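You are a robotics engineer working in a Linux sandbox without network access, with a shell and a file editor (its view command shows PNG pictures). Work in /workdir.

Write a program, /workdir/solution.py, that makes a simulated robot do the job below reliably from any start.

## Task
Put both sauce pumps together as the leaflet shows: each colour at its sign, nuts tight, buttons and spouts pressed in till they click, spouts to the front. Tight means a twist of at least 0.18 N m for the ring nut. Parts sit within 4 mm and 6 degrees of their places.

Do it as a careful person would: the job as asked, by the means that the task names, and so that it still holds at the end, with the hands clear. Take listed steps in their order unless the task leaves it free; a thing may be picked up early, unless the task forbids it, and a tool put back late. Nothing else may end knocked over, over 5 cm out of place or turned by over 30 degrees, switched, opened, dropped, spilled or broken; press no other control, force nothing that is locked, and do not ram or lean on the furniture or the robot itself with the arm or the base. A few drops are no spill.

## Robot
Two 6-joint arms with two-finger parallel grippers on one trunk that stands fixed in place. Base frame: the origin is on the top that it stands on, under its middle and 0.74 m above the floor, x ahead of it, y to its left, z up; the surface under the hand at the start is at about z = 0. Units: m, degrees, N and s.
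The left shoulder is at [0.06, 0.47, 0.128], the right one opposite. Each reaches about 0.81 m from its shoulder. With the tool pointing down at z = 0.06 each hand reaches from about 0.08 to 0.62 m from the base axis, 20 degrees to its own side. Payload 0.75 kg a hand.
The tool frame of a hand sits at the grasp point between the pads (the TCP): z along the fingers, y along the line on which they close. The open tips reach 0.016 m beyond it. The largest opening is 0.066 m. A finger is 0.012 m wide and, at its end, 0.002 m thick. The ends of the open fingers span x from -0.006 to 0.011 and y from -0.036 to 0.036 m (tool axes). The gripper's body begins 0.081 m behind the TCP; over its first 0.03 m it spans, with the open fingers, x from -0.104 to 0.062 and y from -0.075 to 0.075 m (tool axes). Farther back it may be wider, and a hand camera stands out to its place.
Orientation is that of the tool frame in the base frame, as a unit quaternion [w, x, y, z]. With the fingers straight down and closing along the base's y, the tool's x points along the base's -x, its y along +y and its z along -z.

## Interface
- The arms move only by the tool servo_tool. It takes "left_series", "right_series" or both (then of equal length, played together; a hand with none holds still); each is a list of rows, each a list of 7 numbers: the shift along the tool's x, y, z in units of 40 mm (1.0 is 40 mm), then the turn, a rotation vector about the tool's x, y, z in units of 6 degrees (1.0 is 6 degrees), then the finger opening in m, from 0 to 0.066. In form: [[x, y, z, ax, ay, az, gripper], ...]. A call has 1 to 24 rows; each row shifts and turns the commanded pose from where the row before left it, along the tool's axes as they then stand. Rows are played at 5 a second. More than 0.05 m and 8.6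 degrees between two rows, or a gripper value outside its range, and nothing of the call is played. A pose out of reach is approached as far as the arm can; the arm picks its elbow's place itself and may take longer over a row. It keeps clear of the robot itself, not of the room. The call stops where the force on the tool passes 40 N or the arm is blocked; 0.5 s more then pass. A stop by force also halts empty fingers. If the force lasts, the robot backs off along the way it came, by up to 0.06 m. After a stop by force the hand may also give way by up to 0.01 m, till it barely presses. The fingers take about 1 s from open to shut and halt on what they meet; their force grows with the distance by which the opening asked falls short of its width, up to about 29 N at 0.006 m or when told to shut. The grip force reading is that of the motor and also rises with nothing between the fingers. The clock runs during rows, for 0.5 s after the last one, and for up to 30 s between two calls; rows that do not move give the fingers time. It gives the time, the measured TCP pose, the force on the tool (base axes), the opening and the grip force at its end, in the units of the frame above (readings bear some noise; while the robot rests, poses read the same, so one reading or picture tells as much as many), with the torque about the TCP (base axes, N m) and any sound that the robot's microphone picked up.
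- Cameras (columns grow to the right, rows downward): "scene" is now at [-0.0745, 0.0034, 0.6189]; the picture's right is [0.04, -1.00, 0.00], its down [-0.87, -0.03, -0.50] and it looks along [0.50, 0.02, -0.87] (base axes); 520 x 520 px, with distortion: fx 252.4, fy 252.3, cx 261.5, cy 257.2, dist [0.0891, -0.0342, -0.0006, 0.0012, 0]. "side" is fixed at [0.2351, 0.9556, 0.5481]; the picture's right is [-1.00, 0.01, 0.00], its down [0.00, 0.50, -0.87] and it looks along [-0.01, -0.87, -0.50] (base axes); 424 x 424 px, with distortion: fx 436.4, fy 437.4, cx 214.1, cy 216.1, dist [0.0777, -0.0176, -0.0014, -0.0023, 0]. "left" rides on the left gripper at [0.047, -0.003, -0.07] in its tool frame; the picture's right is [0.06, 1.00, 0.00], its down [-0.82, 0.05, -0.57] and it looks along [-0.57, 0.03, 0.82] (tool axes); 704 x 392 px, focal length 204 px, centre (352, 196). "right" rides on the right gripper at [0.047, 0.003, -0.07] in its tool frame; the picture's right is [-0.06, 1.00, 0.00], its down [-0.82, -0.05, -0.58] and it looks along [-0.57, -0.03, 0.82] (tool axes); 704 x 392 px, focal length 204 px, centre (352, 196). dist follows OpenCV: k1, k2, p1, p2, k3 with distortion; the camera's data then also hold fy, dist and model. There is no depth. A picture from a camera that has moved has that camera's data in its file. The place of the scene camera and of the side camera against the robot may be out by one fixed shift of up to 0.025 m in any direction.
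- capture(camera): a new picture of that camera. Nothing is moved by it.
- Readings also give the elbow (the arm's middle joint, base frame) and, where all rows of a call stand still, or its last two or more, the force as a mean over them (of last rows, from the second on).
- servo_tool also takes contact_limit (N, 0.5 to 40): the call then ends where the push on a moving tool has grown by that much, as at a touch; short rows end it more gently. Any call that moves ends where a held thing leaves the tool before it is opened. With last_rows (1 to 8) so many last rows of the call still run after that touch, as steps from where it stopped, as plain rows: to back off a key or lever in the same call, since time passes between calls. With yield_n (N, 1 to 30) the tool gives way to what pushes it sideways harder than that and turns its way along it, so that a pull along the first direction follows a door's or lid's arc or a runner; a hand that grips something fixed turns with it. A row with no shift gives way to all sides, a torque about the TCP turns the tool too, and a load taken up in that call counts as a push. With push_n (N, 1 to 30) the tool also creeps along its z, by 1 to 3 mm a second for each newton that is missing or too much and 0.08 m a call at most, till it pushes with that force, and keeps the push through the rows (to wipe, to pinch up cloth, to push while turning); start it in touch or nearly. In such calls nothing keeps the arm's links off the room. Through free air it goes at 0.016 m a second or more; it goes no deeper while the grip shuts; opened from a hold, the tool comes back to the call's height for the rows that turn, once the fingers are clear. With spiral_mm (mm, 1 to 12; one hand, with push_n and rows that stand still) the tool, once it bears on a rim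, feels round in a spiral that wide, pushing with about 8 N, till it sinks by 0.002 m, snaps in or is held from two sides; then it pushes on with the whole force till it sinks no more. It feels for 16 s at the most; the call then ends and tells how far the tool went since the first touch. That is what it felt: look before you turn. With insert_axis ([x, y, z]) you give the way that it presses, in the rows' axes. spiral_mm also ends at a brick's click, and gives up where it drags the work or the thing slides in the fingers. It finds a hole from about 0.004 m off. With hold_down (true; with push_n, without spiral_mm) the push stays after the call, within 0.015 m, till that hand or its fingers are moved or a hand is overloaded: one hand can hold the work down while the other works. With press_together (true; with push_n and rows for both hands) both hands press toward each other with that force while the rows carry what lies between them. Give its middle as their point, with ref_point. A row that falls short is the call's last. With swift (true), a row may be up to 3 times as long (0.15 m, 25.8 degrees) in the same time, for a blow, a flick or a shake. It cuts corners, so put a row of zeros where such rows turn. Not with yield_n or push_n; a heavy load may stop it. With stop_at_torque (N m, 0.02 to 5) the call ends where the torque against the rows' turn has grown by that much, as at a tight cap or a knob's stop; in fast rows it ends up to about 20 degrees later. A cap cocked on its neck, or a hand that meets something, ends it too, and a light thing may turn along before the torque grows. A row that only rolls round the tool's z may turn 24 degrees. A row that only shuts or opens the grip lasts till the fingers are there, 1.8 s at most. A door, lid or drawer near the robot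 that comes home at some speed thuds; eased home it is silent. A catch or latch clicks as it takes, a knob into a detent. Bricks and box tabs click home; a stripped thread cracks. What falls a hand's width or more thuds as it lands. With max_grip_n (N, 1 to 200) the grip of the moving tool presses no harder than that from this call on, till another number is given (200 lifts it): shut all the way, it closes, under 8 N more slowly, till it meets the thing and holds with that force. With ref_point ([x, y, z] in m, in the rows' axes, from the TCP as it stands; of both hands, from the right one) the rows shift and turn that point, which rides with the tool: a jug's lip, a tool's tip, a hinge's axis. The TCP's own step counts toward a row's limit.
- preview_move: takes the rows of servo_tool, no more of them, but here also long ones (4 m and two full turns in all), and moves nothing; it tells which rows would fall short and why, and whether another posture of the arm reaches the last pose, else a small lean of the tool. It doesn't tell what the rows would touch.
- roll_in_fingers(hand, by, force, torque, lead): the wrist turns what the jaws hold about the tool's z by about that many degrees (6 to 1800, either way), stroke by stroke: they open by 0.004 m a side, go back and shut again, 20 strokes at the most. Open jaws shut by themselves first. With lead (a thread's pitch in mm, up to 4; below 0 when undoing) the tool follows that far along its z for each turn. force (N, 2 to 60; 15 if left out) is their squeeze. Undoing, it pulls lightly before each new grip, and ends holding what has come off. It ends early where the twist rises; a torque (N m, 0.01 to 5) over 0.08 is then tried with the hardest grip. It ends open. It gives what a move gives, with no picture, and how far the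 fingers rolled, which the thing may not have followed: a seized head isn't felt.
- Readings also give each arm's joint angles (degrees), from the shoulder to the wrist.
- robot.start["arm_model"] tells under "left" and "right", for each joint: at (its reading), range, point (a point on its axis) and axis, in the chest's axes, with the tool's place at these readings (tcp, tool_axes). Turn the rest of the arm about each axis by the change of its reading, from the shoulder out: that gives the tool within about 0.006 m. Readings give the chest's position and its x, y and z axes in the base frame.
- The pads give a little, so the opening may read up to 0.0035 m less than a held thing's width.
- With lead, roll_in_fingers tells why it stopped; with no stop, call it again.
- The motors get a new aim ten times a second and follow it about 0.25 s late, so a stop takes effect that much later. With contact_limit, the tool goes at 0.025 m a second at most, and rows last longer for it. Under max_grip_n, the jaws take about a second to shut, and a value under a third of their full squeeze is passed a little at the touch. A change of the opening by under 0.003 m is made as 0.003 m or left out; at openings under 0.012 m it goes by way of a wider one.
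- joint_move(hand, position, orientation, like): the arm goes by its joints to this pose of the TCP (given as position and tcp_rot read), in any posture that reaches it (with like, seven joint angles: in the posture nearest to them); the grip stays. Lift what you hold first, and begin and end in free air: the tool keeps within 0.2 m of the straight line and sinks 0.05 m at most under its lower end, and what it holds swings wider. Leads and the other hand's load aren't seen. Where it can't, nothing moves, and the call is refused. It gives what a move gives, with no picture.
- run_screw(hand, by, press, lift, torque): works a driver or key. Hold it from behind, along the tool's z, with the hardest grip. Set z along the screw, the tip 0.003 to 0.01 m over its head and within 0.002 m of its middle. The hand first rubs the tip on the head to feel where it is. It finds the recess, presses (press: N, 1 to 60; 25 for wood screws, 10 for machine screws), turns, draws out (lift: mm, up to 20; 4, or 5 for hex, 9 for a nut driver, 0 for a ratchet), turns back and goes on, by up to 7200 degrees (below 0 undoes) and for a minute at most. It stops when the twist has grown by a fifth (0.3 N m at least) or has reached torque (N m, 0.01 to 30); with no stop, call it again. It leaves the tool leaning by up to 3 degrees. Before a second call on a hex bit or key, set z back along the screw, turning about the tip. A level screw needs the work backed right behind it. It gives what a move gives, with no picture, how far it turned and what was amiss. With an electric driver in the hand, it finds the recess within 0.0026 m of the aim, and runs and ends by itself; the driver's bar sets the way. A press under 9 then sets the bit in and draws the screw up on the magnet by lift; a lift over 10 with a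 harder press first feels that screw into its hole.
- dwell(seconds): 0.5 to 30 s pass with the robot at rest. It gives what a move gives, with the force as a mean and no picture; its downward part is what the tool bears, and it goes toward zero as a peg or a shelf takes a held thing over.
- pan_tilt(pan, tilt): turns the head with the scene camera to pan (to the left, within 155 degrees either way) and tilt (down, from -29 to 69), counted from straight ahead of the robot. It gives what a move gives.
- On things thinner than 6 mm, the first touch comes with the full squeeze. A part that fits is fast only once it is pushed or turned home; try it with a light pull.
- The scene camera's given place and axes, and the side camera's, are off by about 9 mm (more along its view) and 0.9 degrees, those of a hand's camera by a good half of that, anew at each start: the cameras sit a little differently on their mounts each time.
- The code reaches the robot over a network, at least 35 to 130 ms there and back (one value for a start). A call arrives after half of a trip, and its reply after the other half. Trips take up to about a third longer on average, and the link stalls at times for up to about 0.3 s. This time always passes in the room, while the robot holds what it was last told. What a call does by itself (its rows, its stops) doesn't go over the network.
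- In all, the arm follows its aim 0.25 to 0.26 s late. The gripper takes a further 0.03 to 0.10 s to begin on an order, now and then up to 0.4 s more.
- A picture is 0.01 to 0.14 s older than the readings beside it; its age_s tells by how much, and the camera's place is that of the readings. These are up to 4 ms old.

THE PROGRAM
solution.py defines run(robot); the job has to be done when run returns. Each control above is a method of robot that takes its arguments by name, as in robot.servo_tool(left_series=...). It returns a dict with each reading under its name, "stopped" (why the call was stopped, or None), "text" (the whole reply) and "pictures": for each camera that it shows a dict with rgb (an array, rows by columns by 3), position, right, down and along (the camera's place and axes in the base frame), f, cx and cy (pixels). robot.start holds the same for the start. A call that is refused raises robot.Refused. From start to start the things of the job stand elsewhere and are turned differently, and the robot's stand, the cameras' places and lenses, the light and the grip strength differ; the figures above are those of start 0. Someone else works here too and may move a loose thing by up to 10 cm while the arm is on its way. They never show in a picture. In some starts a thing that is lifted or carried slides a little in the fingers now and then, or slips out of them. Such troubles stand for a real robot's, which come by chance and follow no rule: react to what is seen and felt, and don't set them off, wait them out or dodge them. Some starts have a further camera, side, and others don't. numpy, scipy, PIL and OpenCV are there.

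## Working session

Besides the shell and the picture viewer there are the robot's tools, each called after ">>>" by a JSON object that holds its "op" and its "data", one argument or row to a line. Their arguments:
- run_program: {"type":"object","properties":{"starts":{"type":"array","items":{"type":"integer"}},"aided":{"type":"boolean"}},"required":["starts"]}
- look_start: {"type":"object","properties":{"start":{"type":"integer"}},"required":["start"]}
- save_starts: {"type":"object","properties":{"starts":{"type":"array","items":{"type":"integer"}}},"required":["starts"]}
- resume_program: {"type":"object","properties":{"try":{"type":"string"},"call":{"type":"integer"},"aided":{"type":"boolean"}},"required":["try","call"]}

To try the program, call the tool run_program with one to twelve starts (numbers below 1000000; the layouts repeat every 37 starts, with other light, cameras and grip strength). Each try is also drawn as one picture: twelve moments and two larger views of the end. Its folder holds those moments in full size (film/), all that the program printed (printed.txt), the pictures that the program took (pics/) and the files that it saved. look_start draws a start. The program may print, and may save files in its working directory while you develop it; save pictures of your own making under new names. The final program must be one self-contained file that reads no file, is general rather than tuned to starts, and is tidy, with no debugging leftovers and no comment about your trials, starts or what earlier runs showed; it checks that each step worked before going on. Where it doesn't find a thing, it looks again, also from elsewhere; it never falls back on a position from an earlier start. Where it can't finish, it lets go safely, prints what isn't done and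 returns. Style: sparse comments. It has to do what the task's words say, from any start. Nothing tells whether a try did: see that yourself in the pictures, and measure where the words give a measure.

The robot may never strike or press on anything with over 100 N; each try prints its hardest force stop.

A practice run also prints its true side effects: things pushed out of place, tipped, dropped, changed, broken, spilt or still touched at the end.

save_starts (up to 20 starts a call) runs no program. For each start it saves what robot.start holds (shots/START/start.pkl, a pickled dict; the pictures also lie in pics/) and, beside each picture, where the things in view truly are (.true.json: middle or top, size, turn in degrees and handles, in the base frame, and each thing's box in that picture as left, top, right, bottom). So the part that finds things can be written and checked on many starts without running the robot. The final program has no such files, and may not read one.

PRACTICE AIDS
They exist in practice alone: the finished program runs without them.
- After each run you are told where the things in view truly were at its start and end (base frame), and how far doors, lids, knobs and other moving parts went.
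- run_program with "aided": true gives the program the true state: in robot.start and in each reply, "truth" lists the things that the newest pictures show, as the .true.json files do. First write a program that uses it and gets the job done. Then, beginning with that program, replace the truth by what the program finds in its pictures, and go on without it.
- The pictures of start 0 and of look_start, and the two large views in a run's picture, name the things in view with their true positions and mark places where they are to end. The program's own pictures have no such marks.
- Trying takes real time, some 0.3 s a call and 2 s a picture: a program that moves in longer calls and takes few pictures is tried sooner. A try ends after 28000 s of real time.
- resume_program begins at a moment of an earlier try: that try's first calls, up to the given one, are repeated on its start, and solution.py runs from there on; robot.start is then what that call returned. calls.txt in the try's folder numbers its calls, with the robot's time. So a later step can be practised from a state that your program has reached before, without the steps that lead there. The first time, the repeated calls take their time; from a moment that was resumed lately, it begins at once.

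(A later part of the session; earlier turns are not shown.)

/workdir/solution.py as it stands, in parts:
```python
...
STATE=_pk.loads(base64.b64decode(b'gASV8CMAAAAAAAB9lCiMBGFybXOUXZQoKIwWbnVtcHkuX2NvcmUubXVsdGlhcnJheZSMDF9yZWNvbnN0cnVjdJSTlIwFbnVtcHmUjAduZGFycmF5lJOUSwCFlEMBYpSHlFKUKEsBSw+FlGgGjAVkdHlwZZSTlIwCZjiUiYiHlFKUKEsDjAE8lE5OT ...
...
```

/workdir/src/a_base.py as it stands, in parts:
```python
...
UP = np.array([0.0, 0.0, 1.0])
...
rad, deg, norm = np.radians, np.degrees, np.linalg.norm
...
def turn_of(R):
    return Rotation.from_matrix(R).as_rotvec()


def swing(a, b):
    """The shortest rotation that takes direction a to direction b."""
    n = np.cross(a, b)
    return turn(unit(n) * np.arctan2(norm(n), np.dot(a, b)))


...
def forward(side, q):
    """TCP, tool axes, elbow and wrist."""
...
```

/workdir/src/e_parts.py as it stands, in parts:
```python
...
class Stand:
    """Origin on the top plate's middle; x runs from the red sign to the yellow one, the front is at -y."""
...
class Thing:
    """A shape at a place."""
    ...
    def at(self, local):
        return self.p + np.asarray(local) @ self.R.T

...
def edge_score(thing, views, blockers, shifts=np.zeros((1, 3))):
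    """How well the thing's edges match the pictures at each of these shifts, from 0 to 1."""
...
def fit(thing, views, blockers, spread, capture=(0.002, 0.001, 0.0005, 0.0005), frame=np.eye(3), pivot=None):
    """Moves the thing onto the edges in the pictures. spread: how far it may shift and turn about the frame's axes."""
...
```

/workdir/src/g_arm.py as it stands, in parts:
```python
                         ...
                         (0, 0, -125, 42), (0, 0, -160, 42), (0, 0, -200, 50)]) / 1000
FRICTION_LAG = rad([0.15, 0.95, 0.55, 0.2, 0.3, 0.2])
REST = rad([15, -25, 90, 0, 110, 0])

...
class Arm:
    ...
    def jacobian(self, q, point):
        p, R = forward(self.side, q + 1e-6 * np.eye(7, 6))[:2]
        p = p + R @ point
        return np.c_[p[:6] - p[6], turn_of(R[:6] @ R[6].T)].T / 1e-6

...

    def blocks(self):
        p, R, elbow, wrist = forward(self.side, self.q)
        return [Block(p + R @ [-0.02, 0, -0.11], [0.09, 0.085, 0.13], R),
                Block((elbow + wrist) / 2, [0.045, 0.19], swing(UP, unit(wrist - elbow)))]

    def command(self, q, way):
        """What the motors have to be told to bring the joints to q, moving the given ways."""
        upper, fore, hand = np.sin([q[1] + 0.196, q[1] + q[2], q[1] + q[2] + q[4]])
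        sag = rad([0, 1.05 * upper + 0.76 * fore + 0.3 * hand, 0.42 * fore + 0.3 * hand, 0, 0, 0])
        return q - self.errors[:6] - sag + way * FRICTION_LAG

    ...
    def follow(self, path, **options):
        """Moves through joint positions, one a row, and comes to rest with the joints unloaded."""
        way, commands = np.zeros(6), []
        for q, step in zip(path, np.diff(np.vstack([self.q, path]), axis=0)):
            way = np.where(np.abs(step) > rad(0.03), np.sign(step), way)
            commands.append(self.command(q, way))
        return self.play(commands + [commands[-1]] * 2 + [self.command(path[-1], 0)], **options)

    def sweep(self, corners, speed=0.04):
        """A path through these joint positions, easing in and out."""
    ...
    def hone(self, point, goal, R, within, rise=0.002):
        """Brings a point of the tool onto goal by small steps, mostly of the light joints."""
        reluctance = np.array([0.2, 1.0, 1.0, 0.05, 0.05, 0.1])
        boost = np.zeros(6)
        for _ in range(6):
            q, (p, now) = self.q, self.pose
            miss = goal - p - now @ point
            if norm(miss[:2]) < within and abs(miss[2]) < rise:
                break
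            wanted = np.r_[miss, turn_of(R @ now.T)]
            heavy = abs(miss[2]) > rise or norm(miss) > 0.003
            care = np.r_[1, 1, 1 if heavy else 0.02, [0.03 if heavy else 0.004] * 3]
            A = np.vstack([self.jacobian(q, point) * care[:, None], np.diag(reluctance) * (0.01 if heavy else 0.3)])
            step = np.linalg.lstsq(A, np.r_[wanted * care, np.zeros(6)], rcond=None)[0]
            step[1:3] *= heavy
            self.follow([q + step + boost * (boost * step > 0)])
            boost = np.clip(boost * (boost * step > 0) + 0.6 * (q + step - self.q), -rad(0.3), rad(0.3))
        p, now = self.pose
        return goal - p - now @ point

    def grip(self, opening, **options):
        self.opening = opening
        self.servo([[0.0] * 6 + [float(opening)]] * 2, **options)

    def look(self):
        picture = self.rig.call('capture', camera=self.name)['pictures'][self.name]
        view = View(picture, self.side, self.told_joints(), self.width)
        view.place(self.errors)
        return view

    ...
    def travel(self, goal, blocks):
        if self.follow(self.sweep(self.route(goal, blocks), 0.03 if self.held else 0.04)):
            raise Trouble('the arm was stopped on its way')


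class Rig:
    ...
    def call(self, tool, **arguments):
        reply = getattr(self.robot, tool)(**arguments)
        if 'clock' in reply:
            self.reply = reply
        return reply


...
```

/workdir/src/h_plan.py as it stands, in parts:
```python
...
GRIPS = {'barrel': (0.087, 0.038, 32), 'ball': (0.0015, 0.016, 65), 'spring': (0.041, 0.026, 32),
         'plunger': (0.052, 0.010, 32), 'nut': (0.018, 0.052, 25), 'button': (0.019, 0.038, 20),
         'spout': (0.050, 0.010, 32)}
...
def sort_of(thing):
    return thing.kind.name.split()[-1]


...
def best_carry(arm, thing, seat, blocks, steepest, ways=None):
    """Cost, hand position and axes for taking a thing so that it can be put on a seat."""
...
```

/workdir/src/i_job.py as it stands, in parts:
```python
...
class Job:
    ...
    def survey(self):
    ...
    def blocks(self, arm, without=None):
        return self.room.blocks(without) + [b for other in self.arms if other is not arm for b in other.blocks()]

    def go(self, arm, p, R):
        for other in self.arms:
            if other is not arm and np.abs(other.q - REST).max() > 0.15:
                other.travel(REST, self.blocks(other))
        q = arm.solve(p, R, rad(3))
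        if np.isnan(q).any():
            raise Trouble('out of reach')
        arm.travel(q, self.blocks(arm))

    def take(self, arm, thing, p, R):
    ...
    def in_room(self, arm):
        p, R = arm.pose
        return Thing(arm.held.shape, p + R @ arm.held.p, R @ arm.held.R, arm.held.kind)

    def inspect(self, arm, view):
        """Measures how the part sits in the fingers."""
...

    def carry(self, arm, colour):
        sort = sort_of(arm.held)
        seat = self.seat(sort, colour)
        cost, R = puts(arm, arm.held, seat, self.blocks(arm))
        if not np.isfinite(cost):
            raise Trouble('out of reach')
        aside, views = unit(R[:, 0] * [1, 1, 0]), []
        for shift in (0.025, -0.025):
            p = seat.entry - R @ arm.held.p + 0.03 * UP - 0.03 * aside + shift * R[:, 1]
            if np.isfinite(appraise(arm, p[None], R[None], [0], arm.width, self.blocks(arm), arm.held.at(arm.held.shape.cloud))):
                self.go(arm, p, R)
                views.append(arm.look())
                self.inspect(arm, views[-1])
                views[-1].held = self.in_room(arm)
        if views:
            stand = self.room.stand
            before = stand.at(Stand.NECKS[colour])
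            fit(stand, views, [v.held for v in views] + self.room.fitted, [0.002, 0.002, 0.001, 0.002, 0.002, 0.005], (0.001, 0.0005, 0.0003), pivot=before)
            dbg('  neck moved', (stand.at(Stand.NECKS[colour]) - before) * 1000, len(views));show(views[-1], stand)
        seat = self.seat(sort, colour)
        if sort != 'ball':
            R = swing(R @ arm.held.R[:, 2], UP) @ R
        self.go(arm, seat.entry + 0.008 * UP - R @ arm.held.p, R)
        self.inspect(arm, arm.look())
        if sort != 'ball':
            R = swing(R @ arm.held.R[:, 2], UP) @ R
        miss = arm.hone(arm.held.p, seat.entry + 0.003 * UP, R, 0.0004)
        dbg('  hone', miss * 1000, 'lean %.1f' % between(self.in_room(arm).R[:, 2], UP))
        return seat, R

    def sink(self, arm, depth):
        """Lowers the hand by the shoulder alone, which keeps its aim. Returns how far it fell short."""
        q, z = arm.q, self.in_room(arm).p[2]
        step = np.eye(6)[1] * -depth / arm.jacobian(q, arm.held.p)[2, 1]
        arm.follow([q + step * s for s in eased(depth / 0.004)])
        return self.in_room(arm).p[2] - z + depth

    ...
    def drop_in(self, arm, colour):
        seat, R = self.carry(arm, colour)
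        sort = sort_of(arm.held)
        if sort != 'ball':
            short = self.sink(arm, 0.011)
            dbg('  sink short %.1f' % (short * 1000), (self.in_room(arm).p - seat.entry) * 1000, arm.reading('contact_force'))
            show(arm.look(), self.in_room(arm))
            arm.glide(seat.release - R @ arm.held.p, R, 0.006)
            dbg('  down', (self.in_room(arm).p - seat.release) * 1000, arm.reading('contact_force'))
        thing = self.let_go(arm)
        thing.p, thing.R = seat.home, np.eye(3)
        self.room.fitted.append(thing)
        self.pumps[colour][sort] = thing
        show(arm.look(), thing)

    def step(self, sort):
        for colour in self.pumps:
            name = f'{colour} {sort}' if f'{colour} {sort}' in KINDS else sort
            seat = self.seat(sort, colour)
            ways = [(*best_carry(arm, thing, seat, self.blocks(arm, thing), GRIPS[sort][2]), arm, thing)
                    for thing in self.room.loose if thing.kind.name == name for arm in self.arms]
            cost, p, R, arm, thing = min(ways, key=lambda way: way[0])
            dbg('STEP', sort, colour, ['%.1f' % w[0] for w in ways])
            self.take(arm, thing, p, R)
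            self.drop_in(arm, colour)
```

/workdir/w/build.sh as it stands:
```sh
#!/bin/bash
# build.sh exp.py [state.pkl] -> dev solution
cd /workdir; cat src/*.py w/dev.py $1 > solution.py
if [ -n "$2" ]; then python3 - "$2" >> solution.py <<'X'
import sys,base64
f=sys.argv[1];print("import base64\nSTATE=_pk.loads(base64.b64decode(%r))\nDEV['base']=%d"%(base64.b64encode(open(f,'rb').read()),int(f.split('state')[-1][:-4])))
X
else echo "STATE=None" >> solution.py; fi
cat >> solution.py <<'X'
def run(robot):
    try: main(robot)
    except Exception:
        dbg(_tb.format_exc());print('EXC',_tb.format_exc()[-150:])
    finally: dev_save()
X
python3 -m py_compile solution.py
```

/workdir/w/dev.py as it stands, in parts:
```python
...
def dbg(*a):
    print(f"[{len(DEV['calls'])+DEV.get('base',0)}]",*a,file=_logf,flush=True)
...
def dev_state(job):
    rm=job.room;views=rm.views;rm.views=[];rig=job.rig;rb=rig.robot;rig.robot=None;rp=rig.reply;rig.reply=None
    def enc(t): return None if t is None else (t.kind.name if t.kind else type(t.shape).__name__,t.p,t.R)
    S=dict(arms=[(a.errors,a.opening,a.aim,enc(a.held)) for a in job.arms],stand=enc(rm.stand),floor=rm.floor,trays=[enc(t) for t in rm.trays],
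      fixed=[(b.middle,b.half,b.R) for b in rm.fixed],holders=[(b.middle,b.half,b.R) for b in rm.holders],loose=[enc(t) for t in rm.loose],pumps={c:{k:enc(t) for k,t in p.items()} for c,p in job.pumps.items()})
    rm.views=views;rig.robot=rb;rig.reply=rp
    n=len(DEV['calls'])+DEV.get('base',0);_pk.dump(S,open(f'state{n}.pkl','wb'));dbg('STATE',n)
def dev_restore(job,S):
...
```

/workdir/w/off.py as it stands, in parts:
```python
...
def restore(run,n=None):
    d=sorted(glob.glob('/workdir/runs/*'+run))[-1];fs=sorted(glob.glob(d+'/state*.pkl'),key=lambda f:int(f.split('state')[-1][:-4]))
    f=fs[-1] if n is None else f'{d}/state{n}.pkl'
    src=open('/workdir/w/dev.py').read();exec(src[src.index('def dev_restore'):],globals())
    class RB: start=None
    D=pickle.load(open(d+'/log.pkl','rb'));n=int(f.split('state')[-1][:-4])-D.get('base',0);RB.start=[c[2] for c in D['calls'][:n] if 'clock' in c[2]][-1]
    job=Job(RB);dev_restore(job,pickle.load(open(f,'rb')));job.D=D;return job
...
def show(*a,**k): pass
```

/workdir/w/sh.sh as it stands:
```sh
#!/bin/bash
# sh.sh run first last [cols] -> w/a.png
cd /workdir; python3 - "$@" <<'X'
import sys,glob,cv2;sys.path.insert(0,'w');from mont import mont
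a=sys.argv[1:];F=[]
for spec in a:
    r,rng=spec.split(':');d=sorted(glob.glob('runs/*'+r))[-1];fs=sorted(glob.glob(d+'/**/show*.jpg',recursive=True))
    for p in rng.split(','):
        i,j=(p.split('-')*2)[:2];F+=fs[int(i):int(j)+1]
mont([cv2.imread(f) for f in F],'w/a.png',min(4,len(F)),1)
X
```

>>> {"op": "resume_program", "data": {
  "try": "010_start5",
  "call": 74
}}

```text
start 5: the program ran to its end; ended at 255 s after 108 calls; force stops 0; side effects: none; picture: runs/011_start5/film.png
truly, at the start (base frame, m): sauce stand middle [0.277, -0.006, 0.071], turned -172.0 degrees; pump barrel middle [0.359, 0.232, 0.054], turned -80.0 degrees; valve ball middle [0.325, 0.096, 0.008], turned -3.0 degrees; pump spring middle [0.438, 0.289, 0.033], turned -75.0 degrees; red plunger middle [0.299, -0.39, 0.04], turned 101.0 degrees; pump barrel middle [0.389, -0.211, 0.054], turned 166.0 degrees; valve ball middle [0.246, -0.286, 0.016], turned 137.0 degrees; pump spring middle [0.206, -0.338, 0.025], turned -30.0 degrees; yellow plunger middle [0.214, 0.147, 0.032], turned -6.0 degrees; ring nut middle [0.27, 0.322, 0.022], turned -78.0 degrees; red pump button middle [0.305, 0.196, 0.022], turned 4.0 degrees; spout middle [0.396, 0.182, 0.044], turned -78.0 degrees; ring nut middle [0.311, -0.229, 0.022], turned 9.0 degrees; yellow pump button middle [0.301, -0.305, 0.022], turned -84.0 degrees; spout middle [0.404, -0.381, 0.044], turned -84.0 degrees; grey parts tray middle [0.34, 0.26, 0.015], turned -78.0 degrees
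truly, at the end (base frame, m): sauce stand middle [0.277, -0.006, 0.071], turned -172.0 degrees; pump barrel middle [0.359, 0.232, 0.054], turned -80.0 degrees; valve ball middle [0.325, 0.096, 0.008], turned -3.0 degrees; pump spring middle [0.438, 0.289, 0.033], turned -75.0 degrees; red plunger middle [0.299, -0.39, 0.04], turned 101.0 degrees; pump barrel middle [0.389, -0.211, 0.054], turned 166.0 degrees; valve ball middle [0.246, -0.286, 0.016], turned 137.0 degrees; pump spring middle [0.206, -0.338, 0.025], turned -30.0 degrees; yellow plunger middle [0.214, 0.147, 0.032], turned -6.0 degrees; ring nut middle [0.27, 0.322, 0.022], turned -78.0 degrees; red pump button middle [0.305, 0.196, 0.022], turned 4.0 degrees; spout middle [0.396, 0.182, 0.044], turned -78.0 degrees; ring nut middle [0.311, -0.229, 0.022], turned 9.0 degrees; yellow pump button middle [0.301, -0.305, 0.022], turned -84.0 degrees; spout middle [0.404, -0.381, 0.044], turned -84.0 degrees; purple parts tray middle [0.356, -0.298, 0.015], turned -84.0 degrees
```

```bash
cd /workdir && cut -d' ' -f2- runs/011_start5/dbg.txt | sed 's/  */ /g; s/\] \[.*/]/' | paste - - 
```

```text
arrive [ 0.04 -0.01 -0.3 -0.15 0.11 -0.04]	zero [ 0.03 0.02 -0.13 -0.13 -0.13 -0.03]
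zero [ 0.04 -0.02 -0.04 -0.12 -0.21 -0.03]	zero [ 0.05 -0.04 -0. -0.12 -0.22 -0.03]
dwell [ 0.07 -0.06 0.06 -0.15 -0.2 -0.02]	j4 0.60 [ 0.07 -0.1 0.09 -0.15 0.19 -0.06]
j4 -0.60 [ 0.06 -0.08 0.07 0.01 -0.5 -0.01]	j4 0.60 [ 0.05 -0.11 0.09 -0.05 0.56 -0.04]
j4 -0.60 [ 0.08 -0.09 0.05 -0.16 -0.5 -0.02]	j4 0.42 [ 0.06 -0.12 0.13 -0.13 -0.03 -0.07]
j4 0.51 [ 0.08 -0.12 0.15 -0.17 -0.01 -0.07]	j4 0.60 [ 0.08 -0.15 0.2 -0.17 -0.01 -0.06]
j4 0.69 [ 0.08 -0.18 0.26 -0.17 -0.03 -0.06]	j3 0.50 [ 0.12 -0.18 0.1 0.27 -0.2 -0.03]
j3 -0.50 [ 0.1 -0.19 0.23 -0.55 -0.24 0.11]	j3 0.50 [ 0.11 -0.2 0.23 0.17 -0.23 0.15]
j3 -0.50 [ 0.11 -0.19 0.16 -0.49 -0.09 0.12]	j3 0.35 [ 0.09 -0.22 0.29 0.03 -0.16 -0.05]
j3 0.42 [ 0.11 -0.21 0.24 0.04 -0.11 -0.04]	j3 0.50 [ 0.11 -0.23 0.24 0.04 -0.1 -0.04]
j3 0.57 [ 0.14 -0.21 0.18 0.06 -0.09 0.08]	j0 0.30 [ 0.3 -0.21 0.15 -0.08 -0.18 0.25]
j0 -0.30 [-0.09 -0.26 0.25 -0.04 -0.25 -0.19]	j0 0.30 [ 0.32 -0.24 0.23 -0.13 -0.23 0.26]
j0 -0.30 [-0.07 -0.29 0.28 -0.09 -0.28 -0.18]	j0 0.21 [ 0.2 -0.3 0.55 -0.09 -0.39 0.15]
j0 0.26 [ 0.26 -0.3 0.57 -0.11 -0.38 0.18]	j0 0.30 [ 0.28 -0.33 0.66 -0.15 -0.38 0.19]
j0 0.34 [ 0.41 -0.32 0.63 -0.09 -0.38 0.26]	j1 1.00 [ 0.21 -0.35 0.8 -0.13 -0.75 0.1 ]
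j1 1.30 [ 0.19 0.12 0.57 -0.11 -0.32 0.08]	j1 1.60 [ 0.19 0.23 0.6 -0.19 -0.53 0.13]
j1 1.90 [ 0.14 0.32 0.56 -0.05 -0.49 0.06]	j1 2.20 [ 0.13 1.03 0.55 -0.08 -0.22 0.08]
j1 0.00 [ 0.15 1. 0.09 -0.05 0.12 0.09]	j1 -1.00 [ 0.14 0.3 0.02 -0.12 0.16 0. ]
j1 -1.30 [ 0.1 0.26 -0.53 -0.1 0.62 -0.01]	j1 -1.60 [ 0.06 0.08 -0.56 -0.07 0.63 0.01]
j1 -1.90 [ 0.07 -0.79 -0.31 -0.14 -0.08 -0.01]	j1 0.00 [ 0.09 -0.82 0.76 -0.1 -0.68 0.09]
j2 0.60 [ 0.17 -0.8 0.83 -0.24 -0.6 0.18]	j2 0.78 [ 0.19 -0.82 0.87 -0.17 -0.25 0.17]
j2 0.96 [ 0.19 -0.81 0.88 -0.17 -0.25 0.17]	j2 1.14 [ 0.18 -0.8 1.67 -0.15 -0.61 0.17]
j2 1.32 [ 0.18 -0.78 1.88 -0.2 -0.65 0.12]	j2 0.00 [ 0.19 -0.77 0.87 -0.12 -0.24 0.15]
j2 -0.60 [ 0.16 -0.8 -0.24 -0.14 -0.01 0.17]	j2 -0.78 [ 0.14 -0.77 -0.53 -0.14 0.27 0.16]
j2 -0.96 [ 0.14 -0.77 -0.52 -0.21 -0.11 0.17]	j2 -1.14 [ 0.12 -0.77 -0.54 -0.16 -0.13 0.17]
j2 0.00 [ 0.15 -0.73 0.24 -0.07 -0.21 0.17]	arrive [-0.04 -0.24 0.54 -0.15 -0.19 -0.13]
zero [-0.04 -0.26 0.51 -0.17 -0.22 -0.13]	zero [-0.04 -0.27 0.47 -0.17 -0.21 -0.13]
zero [-0.03 -0.27 0.44 -0.17 -0.2 -0.13]	dwell [-0.05 -0.26 0.36 -0.17 -0.16 -0.13]
j4 0.60 [-0.06 -0.25 0.37 -0.2 0.1 -0.14]	j4 -0.60 [-0.06 -0.28 0.35 -0.2 -0.63 -0.14]
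j4 0.60 [-0.05 -0.27 0.33 0.01 0.1 -0.13]	j4 -0.60 [-0.05 -0.25 0.35 -0.02 -0.63 -0.13]
j4 0.42 [-0.05 -0.3 0.39 0.02 -0.32 -0.08]	j4 0.51 [-0.05 -0.28 0.38 0.04 -0.18 -0.14]
j4 0.60 [-0.07 -0.31 0.36 0.04 0. -0.14]	j4 0.69 [-0.07 -0.31 0.39 0.04 0.01 -0.15]
j3 0.50 [-0.05 -0.29 0.37 0.05 -0.01 -0.03]	j3 -0.50 [-0. -0.27 0.36 -0.55 -0.11 0.04]
j3 0.50 [-0.01 -0.29 0.33 0.04 -0.11 0.04]	j3 -0.50 [-0. -0.29 0.29 -0.46 -0.17 0.04]
j3 0.35 [ 0.1 -0.3 0.3 -0.04 -0.22 0.14]	j3 0.42 [ 0.1 -0.3 0.26 -0.04 -0.22 0.15]
j3 0.50 [ 0.1 -0.31 0.25 -0.04 -0.21 0.15]	j3 0.57 [ 0.09 -0.29 0.26 0.25 -0.16 0.14]
j0 0.30 [ 0.36 -0.29 0.23 -0.24 -0.15 0.22]	j0 -0.30 [ 0.05 -0.29 0.24 -0.21 -0.32 0.19]
j0 0.30 [ 0.03 -0.25 0.19 0.01 -0.27 -0.12]	j0 -0.30 [ 0.05 -0.27 0.17 -0.16 -0.29 0.19]
j0 0.21 [ 0.09 -0.31 0.19 -0.19 0.07 0.04]	j0 0.26 [ 0.1 -0.28 0.12 -0.18 0.1 0.04]
j0 0.30 [ 0.15 -0.28 0.09 -0.19 0.1 0.07]	j0 0.34 [ 0.27 -0.29 0.08 -0.14 0.1 0.05]
j1 1.00 [ 0.21 -0.08 0.1 -0.16 -0.17 0.02]	j1 1.30 [ 0.23 0.28 0.13 -0.18 -0.3 0.03]
j1 1.60 [ 0.25 0.47 0.15 -0.19 -0.27 0.04]	j1 1.90 [ 0.21 0.76 0.24 -0.16 -0.35 0.02]
j1 2.20 [ 0.2 1.19 0.28 -0.14 -0.39 0.02]	j1 0.00 [ 0.19 1.06 0.2 -0.15 0.11 -0.01]
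j1 -1.00 [ 0.15 -0.12 0.14 -0.18 -0.01 -0.06]	j1 -1.30 [ 0.11 -0.63 0.16 -0.18 -0.07 -0. ]
j1 -1.60 [ 0.11 -0.73 0.16 -0.17 -0.12 -0.03]	j1 -1.90 [ 0.14 -1.31 0.2 -0.18 -0.18 -0.01]
j1 0.00 [ 0.12 -1.12 0.27 -0.17 -0.31 -0.02]	j2 0.60 [ 0.13 -1.1 0.73 -0.13 -0.51 -0.07]
j2 0.78 [ 0.14 -1.08 0.89 -0.16 -0.46 -0.07]	j2 0.96 [ 0.13 -1.06 0.97 -0.21 -0.5 -0.07]
j2 1.14 [ 0.15 -1.05 1.1 -0.2 -0.58 -0.06]	j2 1.32 [ 0.1 -1. 1.22 -0.03 -0.57 -0.13]
j2 0.00 [ 0.09 -0.88 0.97 -0.22 -0.58 -0.14]	j2 -0.60 [ 0.08 -0.87 0.34 -0.19 -0.59 -0.14]
j2 -0.78 [ 0.08 -0.71 -0.25 -0.21 -0.27 -0.14]	j2 -0.96 [ 0.1 -0.6 -0.62 -0.2 0.02 -0.14]
j2 -1.14 [ 0.13 -0.58 -0.63 -0.24 -0.31 -0.12]	j2 0.00 [ 0.14 -0.58 0.06 -0.24 -0.41 -0.12]
```

```bash
cd /workdir && cat > w/e_2.py <<'EOF'
def jm(arm,q):
    arm.aim = forward(arm.side, q)[:2]
    arm.rig.call('joint_move', hand=arm.name, position=arm.aim[0].tolist(),orientation=np.roll(Rotation.from_matrix(arm.aim[1]).as_quat(), 1).tolist(),like=np.insert(deg(q), 2, 0).tolist())
def main(robot):
    job=Job(robot);dev_restore(job,STATE);arm=job.arms[1]
    for q in (rad([59,24,52,0,86,-5]),rad([40,0,90,0,90,-5])):
        arm.follow(arm.sweep([q]));q0=arm.q;c=arm.command(q,0)
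        def rep(tag): dbg(tag,deg(arm.q-q),job.rig.reply['clock'])
        rep('arrive')
        for i in range(2): jm(arm,c);rep('zero')
        job.rig.call('dwell',seconds=2);rep('dwell')
        for j,amp in ((4,.6),(3,.5),(0,.3)):
            for i,s in enumerate((1,-1,0.7,0.85,1,1.15)):
                jm(arm,c+np.eye(6)[j]*rad(amp)*s);rep(f'j{j} {amp*s:.2f}')
        for j,amp in ((1,1.),(2,.6)):
            for i,s in enumerate((1,1.3,1.6,1.9,2.2,0,-1,-1.3,-1.6,-1.9,0)):
                jm(arm,c+np.eye(6)[j]*rad(amp)*s);rep(f'j{j} {amp*s:.2f}')
    dbg(job.rig.reply['text'][:300])
EOF
w/build.sh w/e_2.py runs/010_start5/state74.pkl
```

```text
(no output)
```

>>> {"op": "resume_program", "data": {
  "try": "010_start5",
  "call": 74
}}

```text
start 5: the program ran to its end; ended at 199 s after 88 calls; force stops 0; side effects: none; picture: runs/012_start5/film.png
truly, at the start (base frame, m): sauce stand middle [0.277, -0.006, 0.071], turned -172.0 degrees; pump barrel middle [0.359, 0.232, 0.054], turned -80.0 degrees; valve ball middle [0.325, 0.096, 0.008], turned -3.0 degrees; pump spring middle [0.438, 0.289, 0.033], turned -75.0 degrees; red plunger middle [0.299, -0.39, 0.04], turned 101.0 degrees; pump barrel middle [0.389, -0.211, 0.054], turned 166.0 degrees; valve ball middle [0.246, -0.286, 0.016], turned 137.0 degrees; pump spring middle [0.206, -0.338, 0.025], turned -30.0 degrees; yellow plunger middle [0.214, 0.147, 0.032], turned -6.0 degrees; ring nut middle [0.27, 0.322, 0.022], turned -78.0 degrees; red pump button middle [0.305, 0.196, 0.022], turned 4.0 degrees; spout middle [0.396, 0.182, 0.044], turned -78.0 degrees; ring nut middle [0.311, -0.229, 0.022], turned 9.0 degrees; yellow pump button middle [0.301, -0.305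, 0.022], turned -84.0 degrees; spout middle [0.404, -0.381, 0.044], turned -84.0 degrees; grey parts tray middle [0.34, 0.26, 0.015], turned -78.0 degrees
truly, at the end (base frame, m): sauce stand middle [0.277, -0.006, 0.071], turned -172.0 degrees; pump barrel middle [0.359, 0.232, 0.054], turned -80.0 degrees; valve ball middle [0.325, 0.096, 0.008], turned -3.0 degrees; pump spring middle [0.438, 0.289, 0.033], turned -75.0 degrees; red plunger middle [0.299, -0.39, 0.04], turned 101.0 degrees; pump barrel middle [0.389, -0.211, 0.054], turned 166.0 degrees; valve ball middle [0.246, -0.286, 0.016], turned 137.0 degrees; pump spring middle [0.206, -0.338, 0.025], turned -30.0 degrees; yellow plunger middle [0.214, 0.147, 0.032], turned -6.0 degrees; ring nut middle [0.27, 0.322, 0.022], turned -78.0 degrees; red pump button middle [0.305, 0.196, 0.022], turned 4.0 degrees; spout middle [0.396, 0.182, 0.044], turned -78.0 degrees; ring nut middle [0.311, -0.229, 0.022], turned 9.0 degrees; yellow pump button middle [0.301, -0.305, 0.022], turned -84.0 degrees; spout middle [0.404, -0.381, 0.044], turned -84.0 degrees; purple parts tray middle [0.356, -0.298, 0.015], turned -84.0 degrees
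```

```bash
cd /workdir && cut -d' ' -f2- runs/012_start5/dbg.txt | sed 's/  */ /g' | paste - - 
```

```text
arrive [ 0.04 -0.01 -0.3 -0.15 0.11 -0.04] 126.2	zero [ 0.01 -0.01 -0.15 -0.13 -0.12 -0.05] 127.0
zero [ 0.01 -0.01 -0.14 -0.13 -0.12 -0.04] 127.7	dwell [ 0.03 -0.06 -0.04 -0.13 -0.19 -0.03] 130.2
j4 0.60 [ 0.03 -0.05 -0.04 -0.15 0.47 -0.01] 131.0	j4 -0.60 [ 0.05 -0.06 -0.03 0.03 -0.01 -0.03] 131.8
j4 0.42 [ 0.03 -0.1 -0.11 -0.03 0.41 -0. ] 132.6	j4 0.51 [ 0.06 -0.08 -0.42 -0.08 0.93 -0.04] 133.3
j4 0.60 [ 0.05 -0.1 -0.42 -0.05 0.9 -0.04] 134.1	j4 0.69 [ 0.05 -0.09 -0.43 -0.05 0.89 -0.04] 134.9
j3 0.50 [ 0.02 -0.09 -0.41 0.27 0.81 -0.04] 135.6	j3 -0.50 [ 0.03 -0.08 -0.42 -0.35 0.21 -0.15] 136.4
j3 0.35 [-0.01 -0.08 -0.4 0.4 0.21 -0.16] 137.2	j3 0.42 [-0.01 -0.1 -0.35 0.45 0.18 -0.03] 138.0
j3 0.50 [-0.01 -0.1 -0.35 0.45 0.18 -0.03] 138.7	j3 0.57 [-0.01 -0.1 -0.33 0.45 0.19 -0.04] 139.5
j0 0.30 [ 0.06 -0.12 -0.3 0.26 0.12 -0.01] 140.3	j0 -0.30 [-0.16 -0.09 -0.33 0.15 0.08 -0.04] 141.0
j0 0.21 [-0.04 -0.11 -0.19 0.03 -0.11 0.06] 141.8	j0 0.26 [-0.03 -0.14 -0.07 0.04 -0.19 0.07] 142.6
j0 0.30 [ 0.09 -0.14 -0.06 0.08 -0.2 0.05] 143.3	j0 0.34 [ 0.18 -0.14 -0.06 0.07 -0.2 0.05] 144.1
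j1 1.00 [ 0.21 -0.16 0.12 -0.03 -0.28 0.03] 144.9	j1 1.30 [ 0.08 -0.1 0.16 0.06 -0.3 -0.05] 145.6
j1 1.60 [ 0.07 0.45 0.17 0.12 0.09 -0.07] 146.4	j1 1.90 [ 0.07 0.62 0.07 0.12 -0.09 -0.07] 147.2
j1 2.20 [ 0.07 1.08 0.16 0.1 0.1 -0.04] 147.9	j1 0.00 [ 0.06 1.31 -0.13 0.09 0.09 -0.07] 148.8
j1 -1.00 [ 0.07 0.18 -0.14 0.05 0.15 -0.06] 149.5	j1 -1.30 [ 0.03 -0.08 -0.13 0.1 0.19 -0.07] 150.3
j1 -1.60 [ 0.03 -0.12 -0.25 0.08 0.43 0. ] 151.1	j1 -1.90 [ 0.04 -0.9 -0.21 0.09 -0.13 -0.05] 152.0
j1 0.00 [ 0.05 -0.92 -0.17 -0.04 0.16 -0.06] 152.8	j2 0.60 [ 0.07 -0.93 0.17 -0.17 0.01 -0.06] 153.5
j2 0.78 [ 0.03 -0.89 0.27 0.03 0. -0.06] 154.3	j2 0.96 [ 0.03 -0.88 0.76 0.01 -0.32 -0.03] 155.1
j2 1.14 [ 0.02 -0.87 0.78 0.1 -0.22 -0.09] 155.8	j2 1.32 [-0.02 -0.84 1.01 0.17 -0.19 -0.05] 156.6
j2 0.00 [ 0. -0.87 0.11 -0.05 0.22 -0.05] 157.3	j2 -0.60 [ 0.01 -0.86 -0.51 -0.1 0.3 -0.03] 158.1
j2 -0.78 [ 0.02 -0.85 -0.53 -0.05 0.22 -0.03] 158.9	j2 -0.96 [ 0.01 -0.85 -0.97 -0.02 0.37 -0.03] 159.7
j2 -1.14 [ 0.01 -0.84 -1.03 0.08 0.33 -0.02] 160.4	j2 0.00 [-0.01 -0.81 -0.66 0.08 0.12 -0.03] 161.2
arrive [ 0.06 0.11 0.11 -0.13 -0.21 0.02] 164.0	zero [ 0.06 0.1 0.09 -0.13 -0.19 0.02] 164.7
zero [ 0.06 0.1 0.07 -0.13 -0.19 0.02] 165.5	dwell [ 0.06 0.06 0.08 -0.09 -0.23 0.02] 168.1
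j4 0.60 [ 0.04 0.03 0.04 -0.11 0.45 0.01] 168.8	j4 -0.60 [ 0.08 0.07 0.05 -0.12 -0.12 0.03] 169.6
j4 0.42 [ 0.11 0.08 -0.02 -0.16 0.42 0.04] 170.4	j4 0.51 [ 0.11 0.04 0.01 -0.16 0.42 0.04] 171.1
j4 0.60 [ 0.1 0.04 -0.01 -0.16 0.42 0.04] 171.9	j4 0.69 [ 0.11 0.02 -0.01 -0.16 0.43 0.04] 172.7
j3 0.50 [ 0.06 0.08 -0.08 0.14 0.25 0.02] 173.4	j3 -0.50 [ 0.06 0.02 -0.02 -0.39 0.09 0.02] 174.2
j3 0.35 [ 0.05 0.02 -0.02 0.16 0.12 0.02] 175.0	j3 0.42 [ 0.04 0.02 -0.04 0.21 0.12 0.01] 175.8
j3 0.50 [ 0.04 0.01 -0.05 0.21 0.12 0.01] 176.5	j3 0.57 [ 0.04 -0.01 -0.04 0.24 0.08 0.01] 177.3
j0 0.30 [ 0.02 -0.01 -0.04 0.26 0.08 -0.22] 178.1	j0 -0.30 [-0.24 0. -0.07 0.27 0.07 -0.23] 178.8
j0 0.21 [-0.16 0. -0.08 0.26 0.07 -0.24] 179.6	j0 0.26 [-0.13 0.02 -0.12 0.27 0.1 -0.23] 180.4
j0 0.30 [-0.13 0.01 -0.11 0.27 0.1 -0.22] 181.1	j0 0.34 [-0.11 0.01 -0.11 0.28 0.1 -0.21] 181.9
j1 1.00 [-0.01 0.02 -0.07 0.02 0.03 -0.17] 182.7	j1 1.30 [-0.01 0.37 -0.05 0.02 0.05 -0.17] 183.4
j1 1.60 [-0.01 0.45 -0.06 -0.03 0.03 -0.17] 184.2	j1 1.90 [-0.01 0.91 -0.07 -0.02 0.03 -0.17] 185.0
j1 2.20 [-0. 1.2 -0.02 -0.04 0.01 -0.16] 185.8	j1 0.00 [-0.01 1.27 -0.08 -0.15 0.11 -0.11] 186.6
j1 -1.00 [-0.01 0.13 -0.05 -0.14 0.06 -0.11] 187.4	j1 -1.30 [-0.01 -0.31 -0.1 -0.13 0.15 -0.12] 188.1
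j1 -1.60 [-0. -0.42 -0.1 -0.15 0.15 -0.11] 188.9	j1 -1.90 [ 0. -0.8 -0.14 -0.13 0.21 -0.11] 189.7
j1 0.00 [ 0.03 -0.81 -0.12 -0.15 0.17 -0.17] 190.5	j2 0.60 [ 0.03 -0.82 -0.07 -0.15 0.13 -0.17] 191.2
j2 0.78 [ 0. -0.79 0.33 -0.14 0.07 -0.18] 192.0	j2 0.96 [ 0.05 -0.79 0.48 -0.16 0.03 -0.16] 192.8
j2 1.14 [ 0.05 -0.76 0.6 -0.14 0.01 -0.16] 193.5	j2 1.32 [ 0.05 -0.76 0.74 -0.16 0.04 -0.16] 194.3
j2 0.00 [ 0.04 -0.77 0.45 -0.18 -0.03 -0.17] 195.1	j2 -0.60 [ 0.04 -0.73 -0.23 -0.19 0.13 -0.17] 195.8
j2 -0.78 [ 0.04 -0.73 -0.35 -0.16 -0.05 -0.16] 196.6	j2 -0.96 [ 0.05 -0.72 -0.43 -0.17 -0.06 -0.16] 197.3
j2 -1.14 [ 0.03 -0.7 -0.77 -0.16 -0. -0.17] 198.1	j2 0.00 [ 0.04 -0.71 -0.67 -0.15 -0.03 -0.17] 198.9
clock: 198.9	[0.2681, 0.4128, 0.3543]
[0.046, 0.129, 0.991, -0.007]	[0.2, 0.3, 0.0]
[0.03, 0.0, 0.03]	0.0661
0.1	angles: [15.3, -25.2, 0.0, 89.9, 0.1, 110.0, 0.4]
[-0.011, 0.49, 0.4	
```

```bash
cd /workdir
python3 - <<'EOF'
p='/workdir/src/g_arm.py';s=open(p).read()
s=s.replace("FRICTION_LAG = rad([0.15, 0.95, 0.55, 0.2, 0.3, 0.2])","FRICTION_LAG = rad([0.15, 0.6, 0.45, 0.2, 0.25, 0.2])")
s=s.replace("sag + way * FRICTION_LAG","sag + way * (FRICTION_LAG + [0, 0.45, 0.3, 0, 0, 0] * np.abs(sag))")
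s=s.replace("""    def blocks(self):
        p, R, elbow, wrist = forward(self.side, self.q)
""","""    def blocks(self, q):
        p, R, elbow, wrist = forward(self.side, q)
""")
a=s.index("        reluctance = np.array");b=s.index("    def grip(")
s=s[:a]+'''        for tries in range(9):
            q, (p, now) = self.q, self.pose
            miss = goal - p - now @ point
            if tries == 8 or norm(miss[:2]) < within * (1 + 0.1 * tries) and abs(miss[2]) < rise * (1 + 0.1 * tries):
                return miss
            heavy = abs(miss[2]) > rise or norm(miss) > 0.004
            care = np.r_[1, 1, 1 if heavy else 0.02, [0.03 if heavy else 0.004] * 3]
            A = np.vstack([self.jacobian(q, point) * care[:, None], np.diag(RELUCTANCE) * (0.01 if heavy else 0.3)])
            step = np.linalg.lstsq(A, np.r_[np.r_[miss, turn_of(R @ now.T)] * care, np.zeros(6)], rcond=None)[0]
            step[1:3] *= heavy
            self.follow([q + step])

'''+s[b:]
s=s.replace("REST = rad(","RELUCTANCE = np.array([0.2, 1.0, 1.0, 0.05, 0.05, 0.1])\nREST = rad(")
open(p,'w').write(s)
p='/workdir/src/i_job.py';s=open(p).read()
s=s.replace("for b in other.blocks()]","for b in other.blocks(REST)]")
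s=s.replace("other.travel(REST, self.blocks(other))","other.travel(REST, self.room.blocks() + arm.blocks(arm.q))")
a=s.index("        aside, views = unit");b=s.index("        if sort != 'ball':\n            R = swing(R @ arm.held.R[:, 2], UP) @ R\n        miss")
s=s[:a]+'''        self.go(arm, seat.entry + 0.014 * UP - R @ arm.held.p, R)
        view = arm.look()
        self.inspect(arm, view)
        self.check_stand([view], colour, [self.in_room(arm)])
        seat = self.seat(sort, colour)
'''+s[b:]
s=s.replace("seat.entry + 0.003 * UP, R, 0.0004)","seat.entry + 0.004 * UP, R, 0.0006)").replace("self.sink(arm, 0.011)","self.sink(arm, 0.012)")
s=s.replace("    def carry(self",'''    def check_stand(self, views, colour, blockers=()):
        stand = self.room.stand
        old, neck = Thing(None, stand.p, stand.R), stand.at(Stand.NECKS[colour])
        blockers = [*blockers, *self.room.fitted]
        fit(stand, views, blockers, [0.002, 0.002, 0.0005, 0.002, 0.002, 0.005], (0.002, 0.001, 0.0005, 0.0003), pivot=neck)
        for thing in self.room.fitted:
            thing.p, thing.R = stand.at((thing.p - old.p) @ old.R), stand.R @ old.R.T @ thing.R
        dbg('  neck moved', (stand.at(Stand.NECKS[colour]) - neck) * 1000, 'score %.2f' % edge_score(stand, views, blockers)[0]);show(views[-1], stand)

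    def carry(self''')
a=s.index("    def step(self")
s=s[:a]+'''    def plan(self, thing, colour):
        seat, steepest = self.seat(sort_of(thing), colour), GRIPS[sort_of(thing)][2]
        ways = [(*best_carry(arm, thing, seat, self.blocks(arm, thing), steepest), arm) for arm in self.arms]
        return min(ways, key=lambda way: way[0])

    def choose(self, sort, colour):
        """The loose part for this pump that leaves the other pump an easy one too."""
        things = [t for t in self.room.loose if t.kind.name in (sort, f'{colour} {sort}')]
        waiting = [c for c, pump in self.pumps.items() if c != colour and sort not in pump]
        if len(things) < 2:
            return things[0]
        return min(itertools.permutations(things), key=lambda order: sum(
            min(self.plan(t, c)[0], 20) for t, c in zip(order, [colour] + waiting)))[0]

    def step(self, sort):
        for colour in self.pumps:
            thing = self.choose(sort, colour)
            cost, p, R, arm = self.plan(thing, colour)
            dbg('STEP', sort, colour, '%.1f' % cost)
            self.take(arm, thing, p, R)
            self.drop_in(arm, colour)


'''
s=s.replace("            show(arm.look(), self.in_room(arm))\n","")
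open(p,'w').write(s)
EOF
cat > w/e_1.py <<'EOF'
def main(robot):
    job=Job(robot)
    if STATE: dev_restore(job,STATE)
    else: job.survey();dev_state(job)
    for s in ('barrel','ball','spring','plunger'):
        job.step(s);dev_state(job)
EOF
w/build.sh w/e_1.py runs/010_start5/state74.pkl
```

```text
(no output)
```

>>> {"op": "resume_program", "data": {
  "try": "010_start5",
  "call": 74
}}

```text
start 5: the program ran to its end; ended at 264 s after 68 calls; force stops 0; side effects: none; picture: runs/013_start5/film.png
truly, at the start (base frame, m): sauce stand middle [0.277, -0.006, 0.071], turned -172.0 degrees; pump barrel middle [0.359, 0.232, 0.054], turned -80.0 degrees; valve ball middle [0.325, 0.096, 0.008], turned -3.0 degrees; pump spring middle [0.438, 0.289, 0.033], turned -75.0 degrees; red plunger middle [0.299, -0.39, 0.04], turned 101.0 degrees; pump barrel middle [0.389, -0.211, 0.054], turned 166.0 degrees; valve ball middle [0.246, -0.286, 0.016], turned 137.0 degrees; pump spring middle [0.206, -0.338, 0.025], turned -30.0 degrees; yellow plunger middle [0.214, 0.147, 0.032], turned -6.0 degrees; ring nut middle [0.27, 0.322, 0.022], turned -78.0 degrees; red pump button middle [0.305, 0.196, 0.022], turned 4.0 degrees; spout middle [0.396, 0.182, 0.044], turned -78.0 degrees; ring nut middle [0.311, -0.229, 0.022], turned 9.0 degrees; yellow pump button middle [0.301, -0.305, 0.022], turned -84.0 degrees; spout middle [0.404, -0.381, 0.044], turned -84.0 degrees; grey parts tray middle [0.34, 0.26, 0.015], turned -78.0 degrees
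truly, at the end (base frame, m): sauce stand middle [0.277, -0.006, 0.071], turned -172.0 degrees; pump barrel middle [0.22, -0.029, 0.107], turned -111.0 degrees; valve ball middle [0.22, -0.029, 0.073], turned 148.0 degrees; pump spring middle [0.438, 0.289, 0.033], turned -75.0 degrees; red plunger middle [0.302, -0.39, 0.04], turned 101.0 degrees; pump barrel middle [0.339, -0.012, 0.107], turned -169.0 degrees; pump spring middle [0.206, -0.338, 0.025], turned -30.0 degrees; yellow plunger middle [0.214, 0.147, 0.032], turned -6.0 degrees; ring nut middle [0.27, 0.322, 0.022], turned -78.0 degrees; red pump button middle [0.305, 0.196, 0.022], turned 4.0 degrees; spout middle [0.396, 0.182, 0.044], turned -78.0 degrees; ring nut middle [0.313, -0.229, 0.022], turned 9.0 degrees; yellow pump button middle [0.304, -0.305, 0.022], turned -84.0 degrees; spout middle [0.407, -0.381, 0.044], turned -84.0 degrees; purple parts tray middle [0.359, -0.297, 0.015], turned -84.0 degrees; grey parts tray middle [0.34, 0.26, 0.015], turned -78.0 degrees
EXC                     ~~~~~~~~~^^^^^^^^^^^^^
  File "solution.py", line 946, in line
    raise Trouble('out of reach')
<run_path>.Trouble: out of reach
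```

```bash
cd /workdir && sed 's/  */ /g' runs/013_start5/dbg.txt; w/sh.sh 013_start5:8-31
```

```text
[74] STEP barrel red 0.8
[76] take right barrel tilt 15 moved [-0.12 -0.54 0.35] score 0.62
[80] miss [0.27 0.51 0.59] point [2.6 0.23 9.81] width 36.4
[83] in hand [-0.08 0.95 0.4 ] [-0.06 0. 0.03] score 0.40 width 36.4
[83] neck moved [ 0.36 0.36 -0.42] score 0.61
[88] hone [0.16 0.48 1.69] lean 0.2
[89] sink short -0.5 [ -0.3 -0.75 -10.15] [-4.5 -7.9 -6.9]
[90] down [ 0.05 -0.12 -0.17] [1.7 5.3 3.6]
[93] STEP barrel yellow 0.8
[96] take left barrel tilt 15 moved [ 0.01 -0.13 0.4 ] score 0.59
[100] miss [ 0.07 -0.16 -0.13] point [ 2.94 0.34 10.23] width 36.7
[103] in hand [ 0.88 0.15 -0.18] [ 0.69 -0.25 -0.37] score 0.48 width 36.7
[103] neck moved [ 0.01 -1.05 -0.51] score 0.67
[104] hone [0.32 0.24 2.16] lean 0.9
[105] sink short 0.6 [-0.27 -0.61 -9.52] [ 2.4 -6.4 4.6]
[106] down [-0.46 -0.1 0.01] [-1.9 4.9 -4.1]
[109] STATE 109
[109] STEP ball red 3.0
[112] take right ball tilt 8 moved [ 0.35 -0.37 0.04] score 0.48
[116] miss [0.28 1.1 0.92] point [ 2.59 -1.25 9.02] width 14.2
[119] neck moved [-0.26 0.99 0.06] score 0.62
[124] hone [-0.41 -0.27 -0.03] lean 16.1
[127] STEP ball yellow 5.1
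[130] take left ball tilt 30 moved [-0.59 -0.06 0.01] score 0.48
[134] miss [-0.59 0.22 0.07] point [ 2.76 0.81 10.01] width 14.2
[138] neck moved [-0.6 -1.08 -0.18] score 0.55
[141] hone [-0.12 -0.05 -0.78] lean 29.8
[142] Traceback (most recent call last):
 File "solution.py", line 1363, in run
 try: main(robot)
 ~~~~^^^^^^^
 File "solution.py", line 1358, in main
 job.step(s);dev_state(job)
 ~~~~~~~~^^^
 File "solution.py", line 1301, in step
 self.drop_in(arm, colour)
 ~~~~~~~~~~~~^^^^^^^^^^^^^
 File "solution.py", line 1275, in drop_in
 thing = self.let_go(arm)
 File "solution.py", line 1264, in let_go
 arm.glide(p + 0.04 * UP, R)
 ~~~~~~~~~^^^^^^^^^^^^^^^^^^
 File "solution.py", line 950, in glide
 return self.follow(self.line(p, R, speed), **options)
 ~~~~~~~~~^^^^^^^^^^^^^
 File "solution.py", line 946, in line
 raise Trouble('out of reach')
<run_path>.Trouble: out of reach
```

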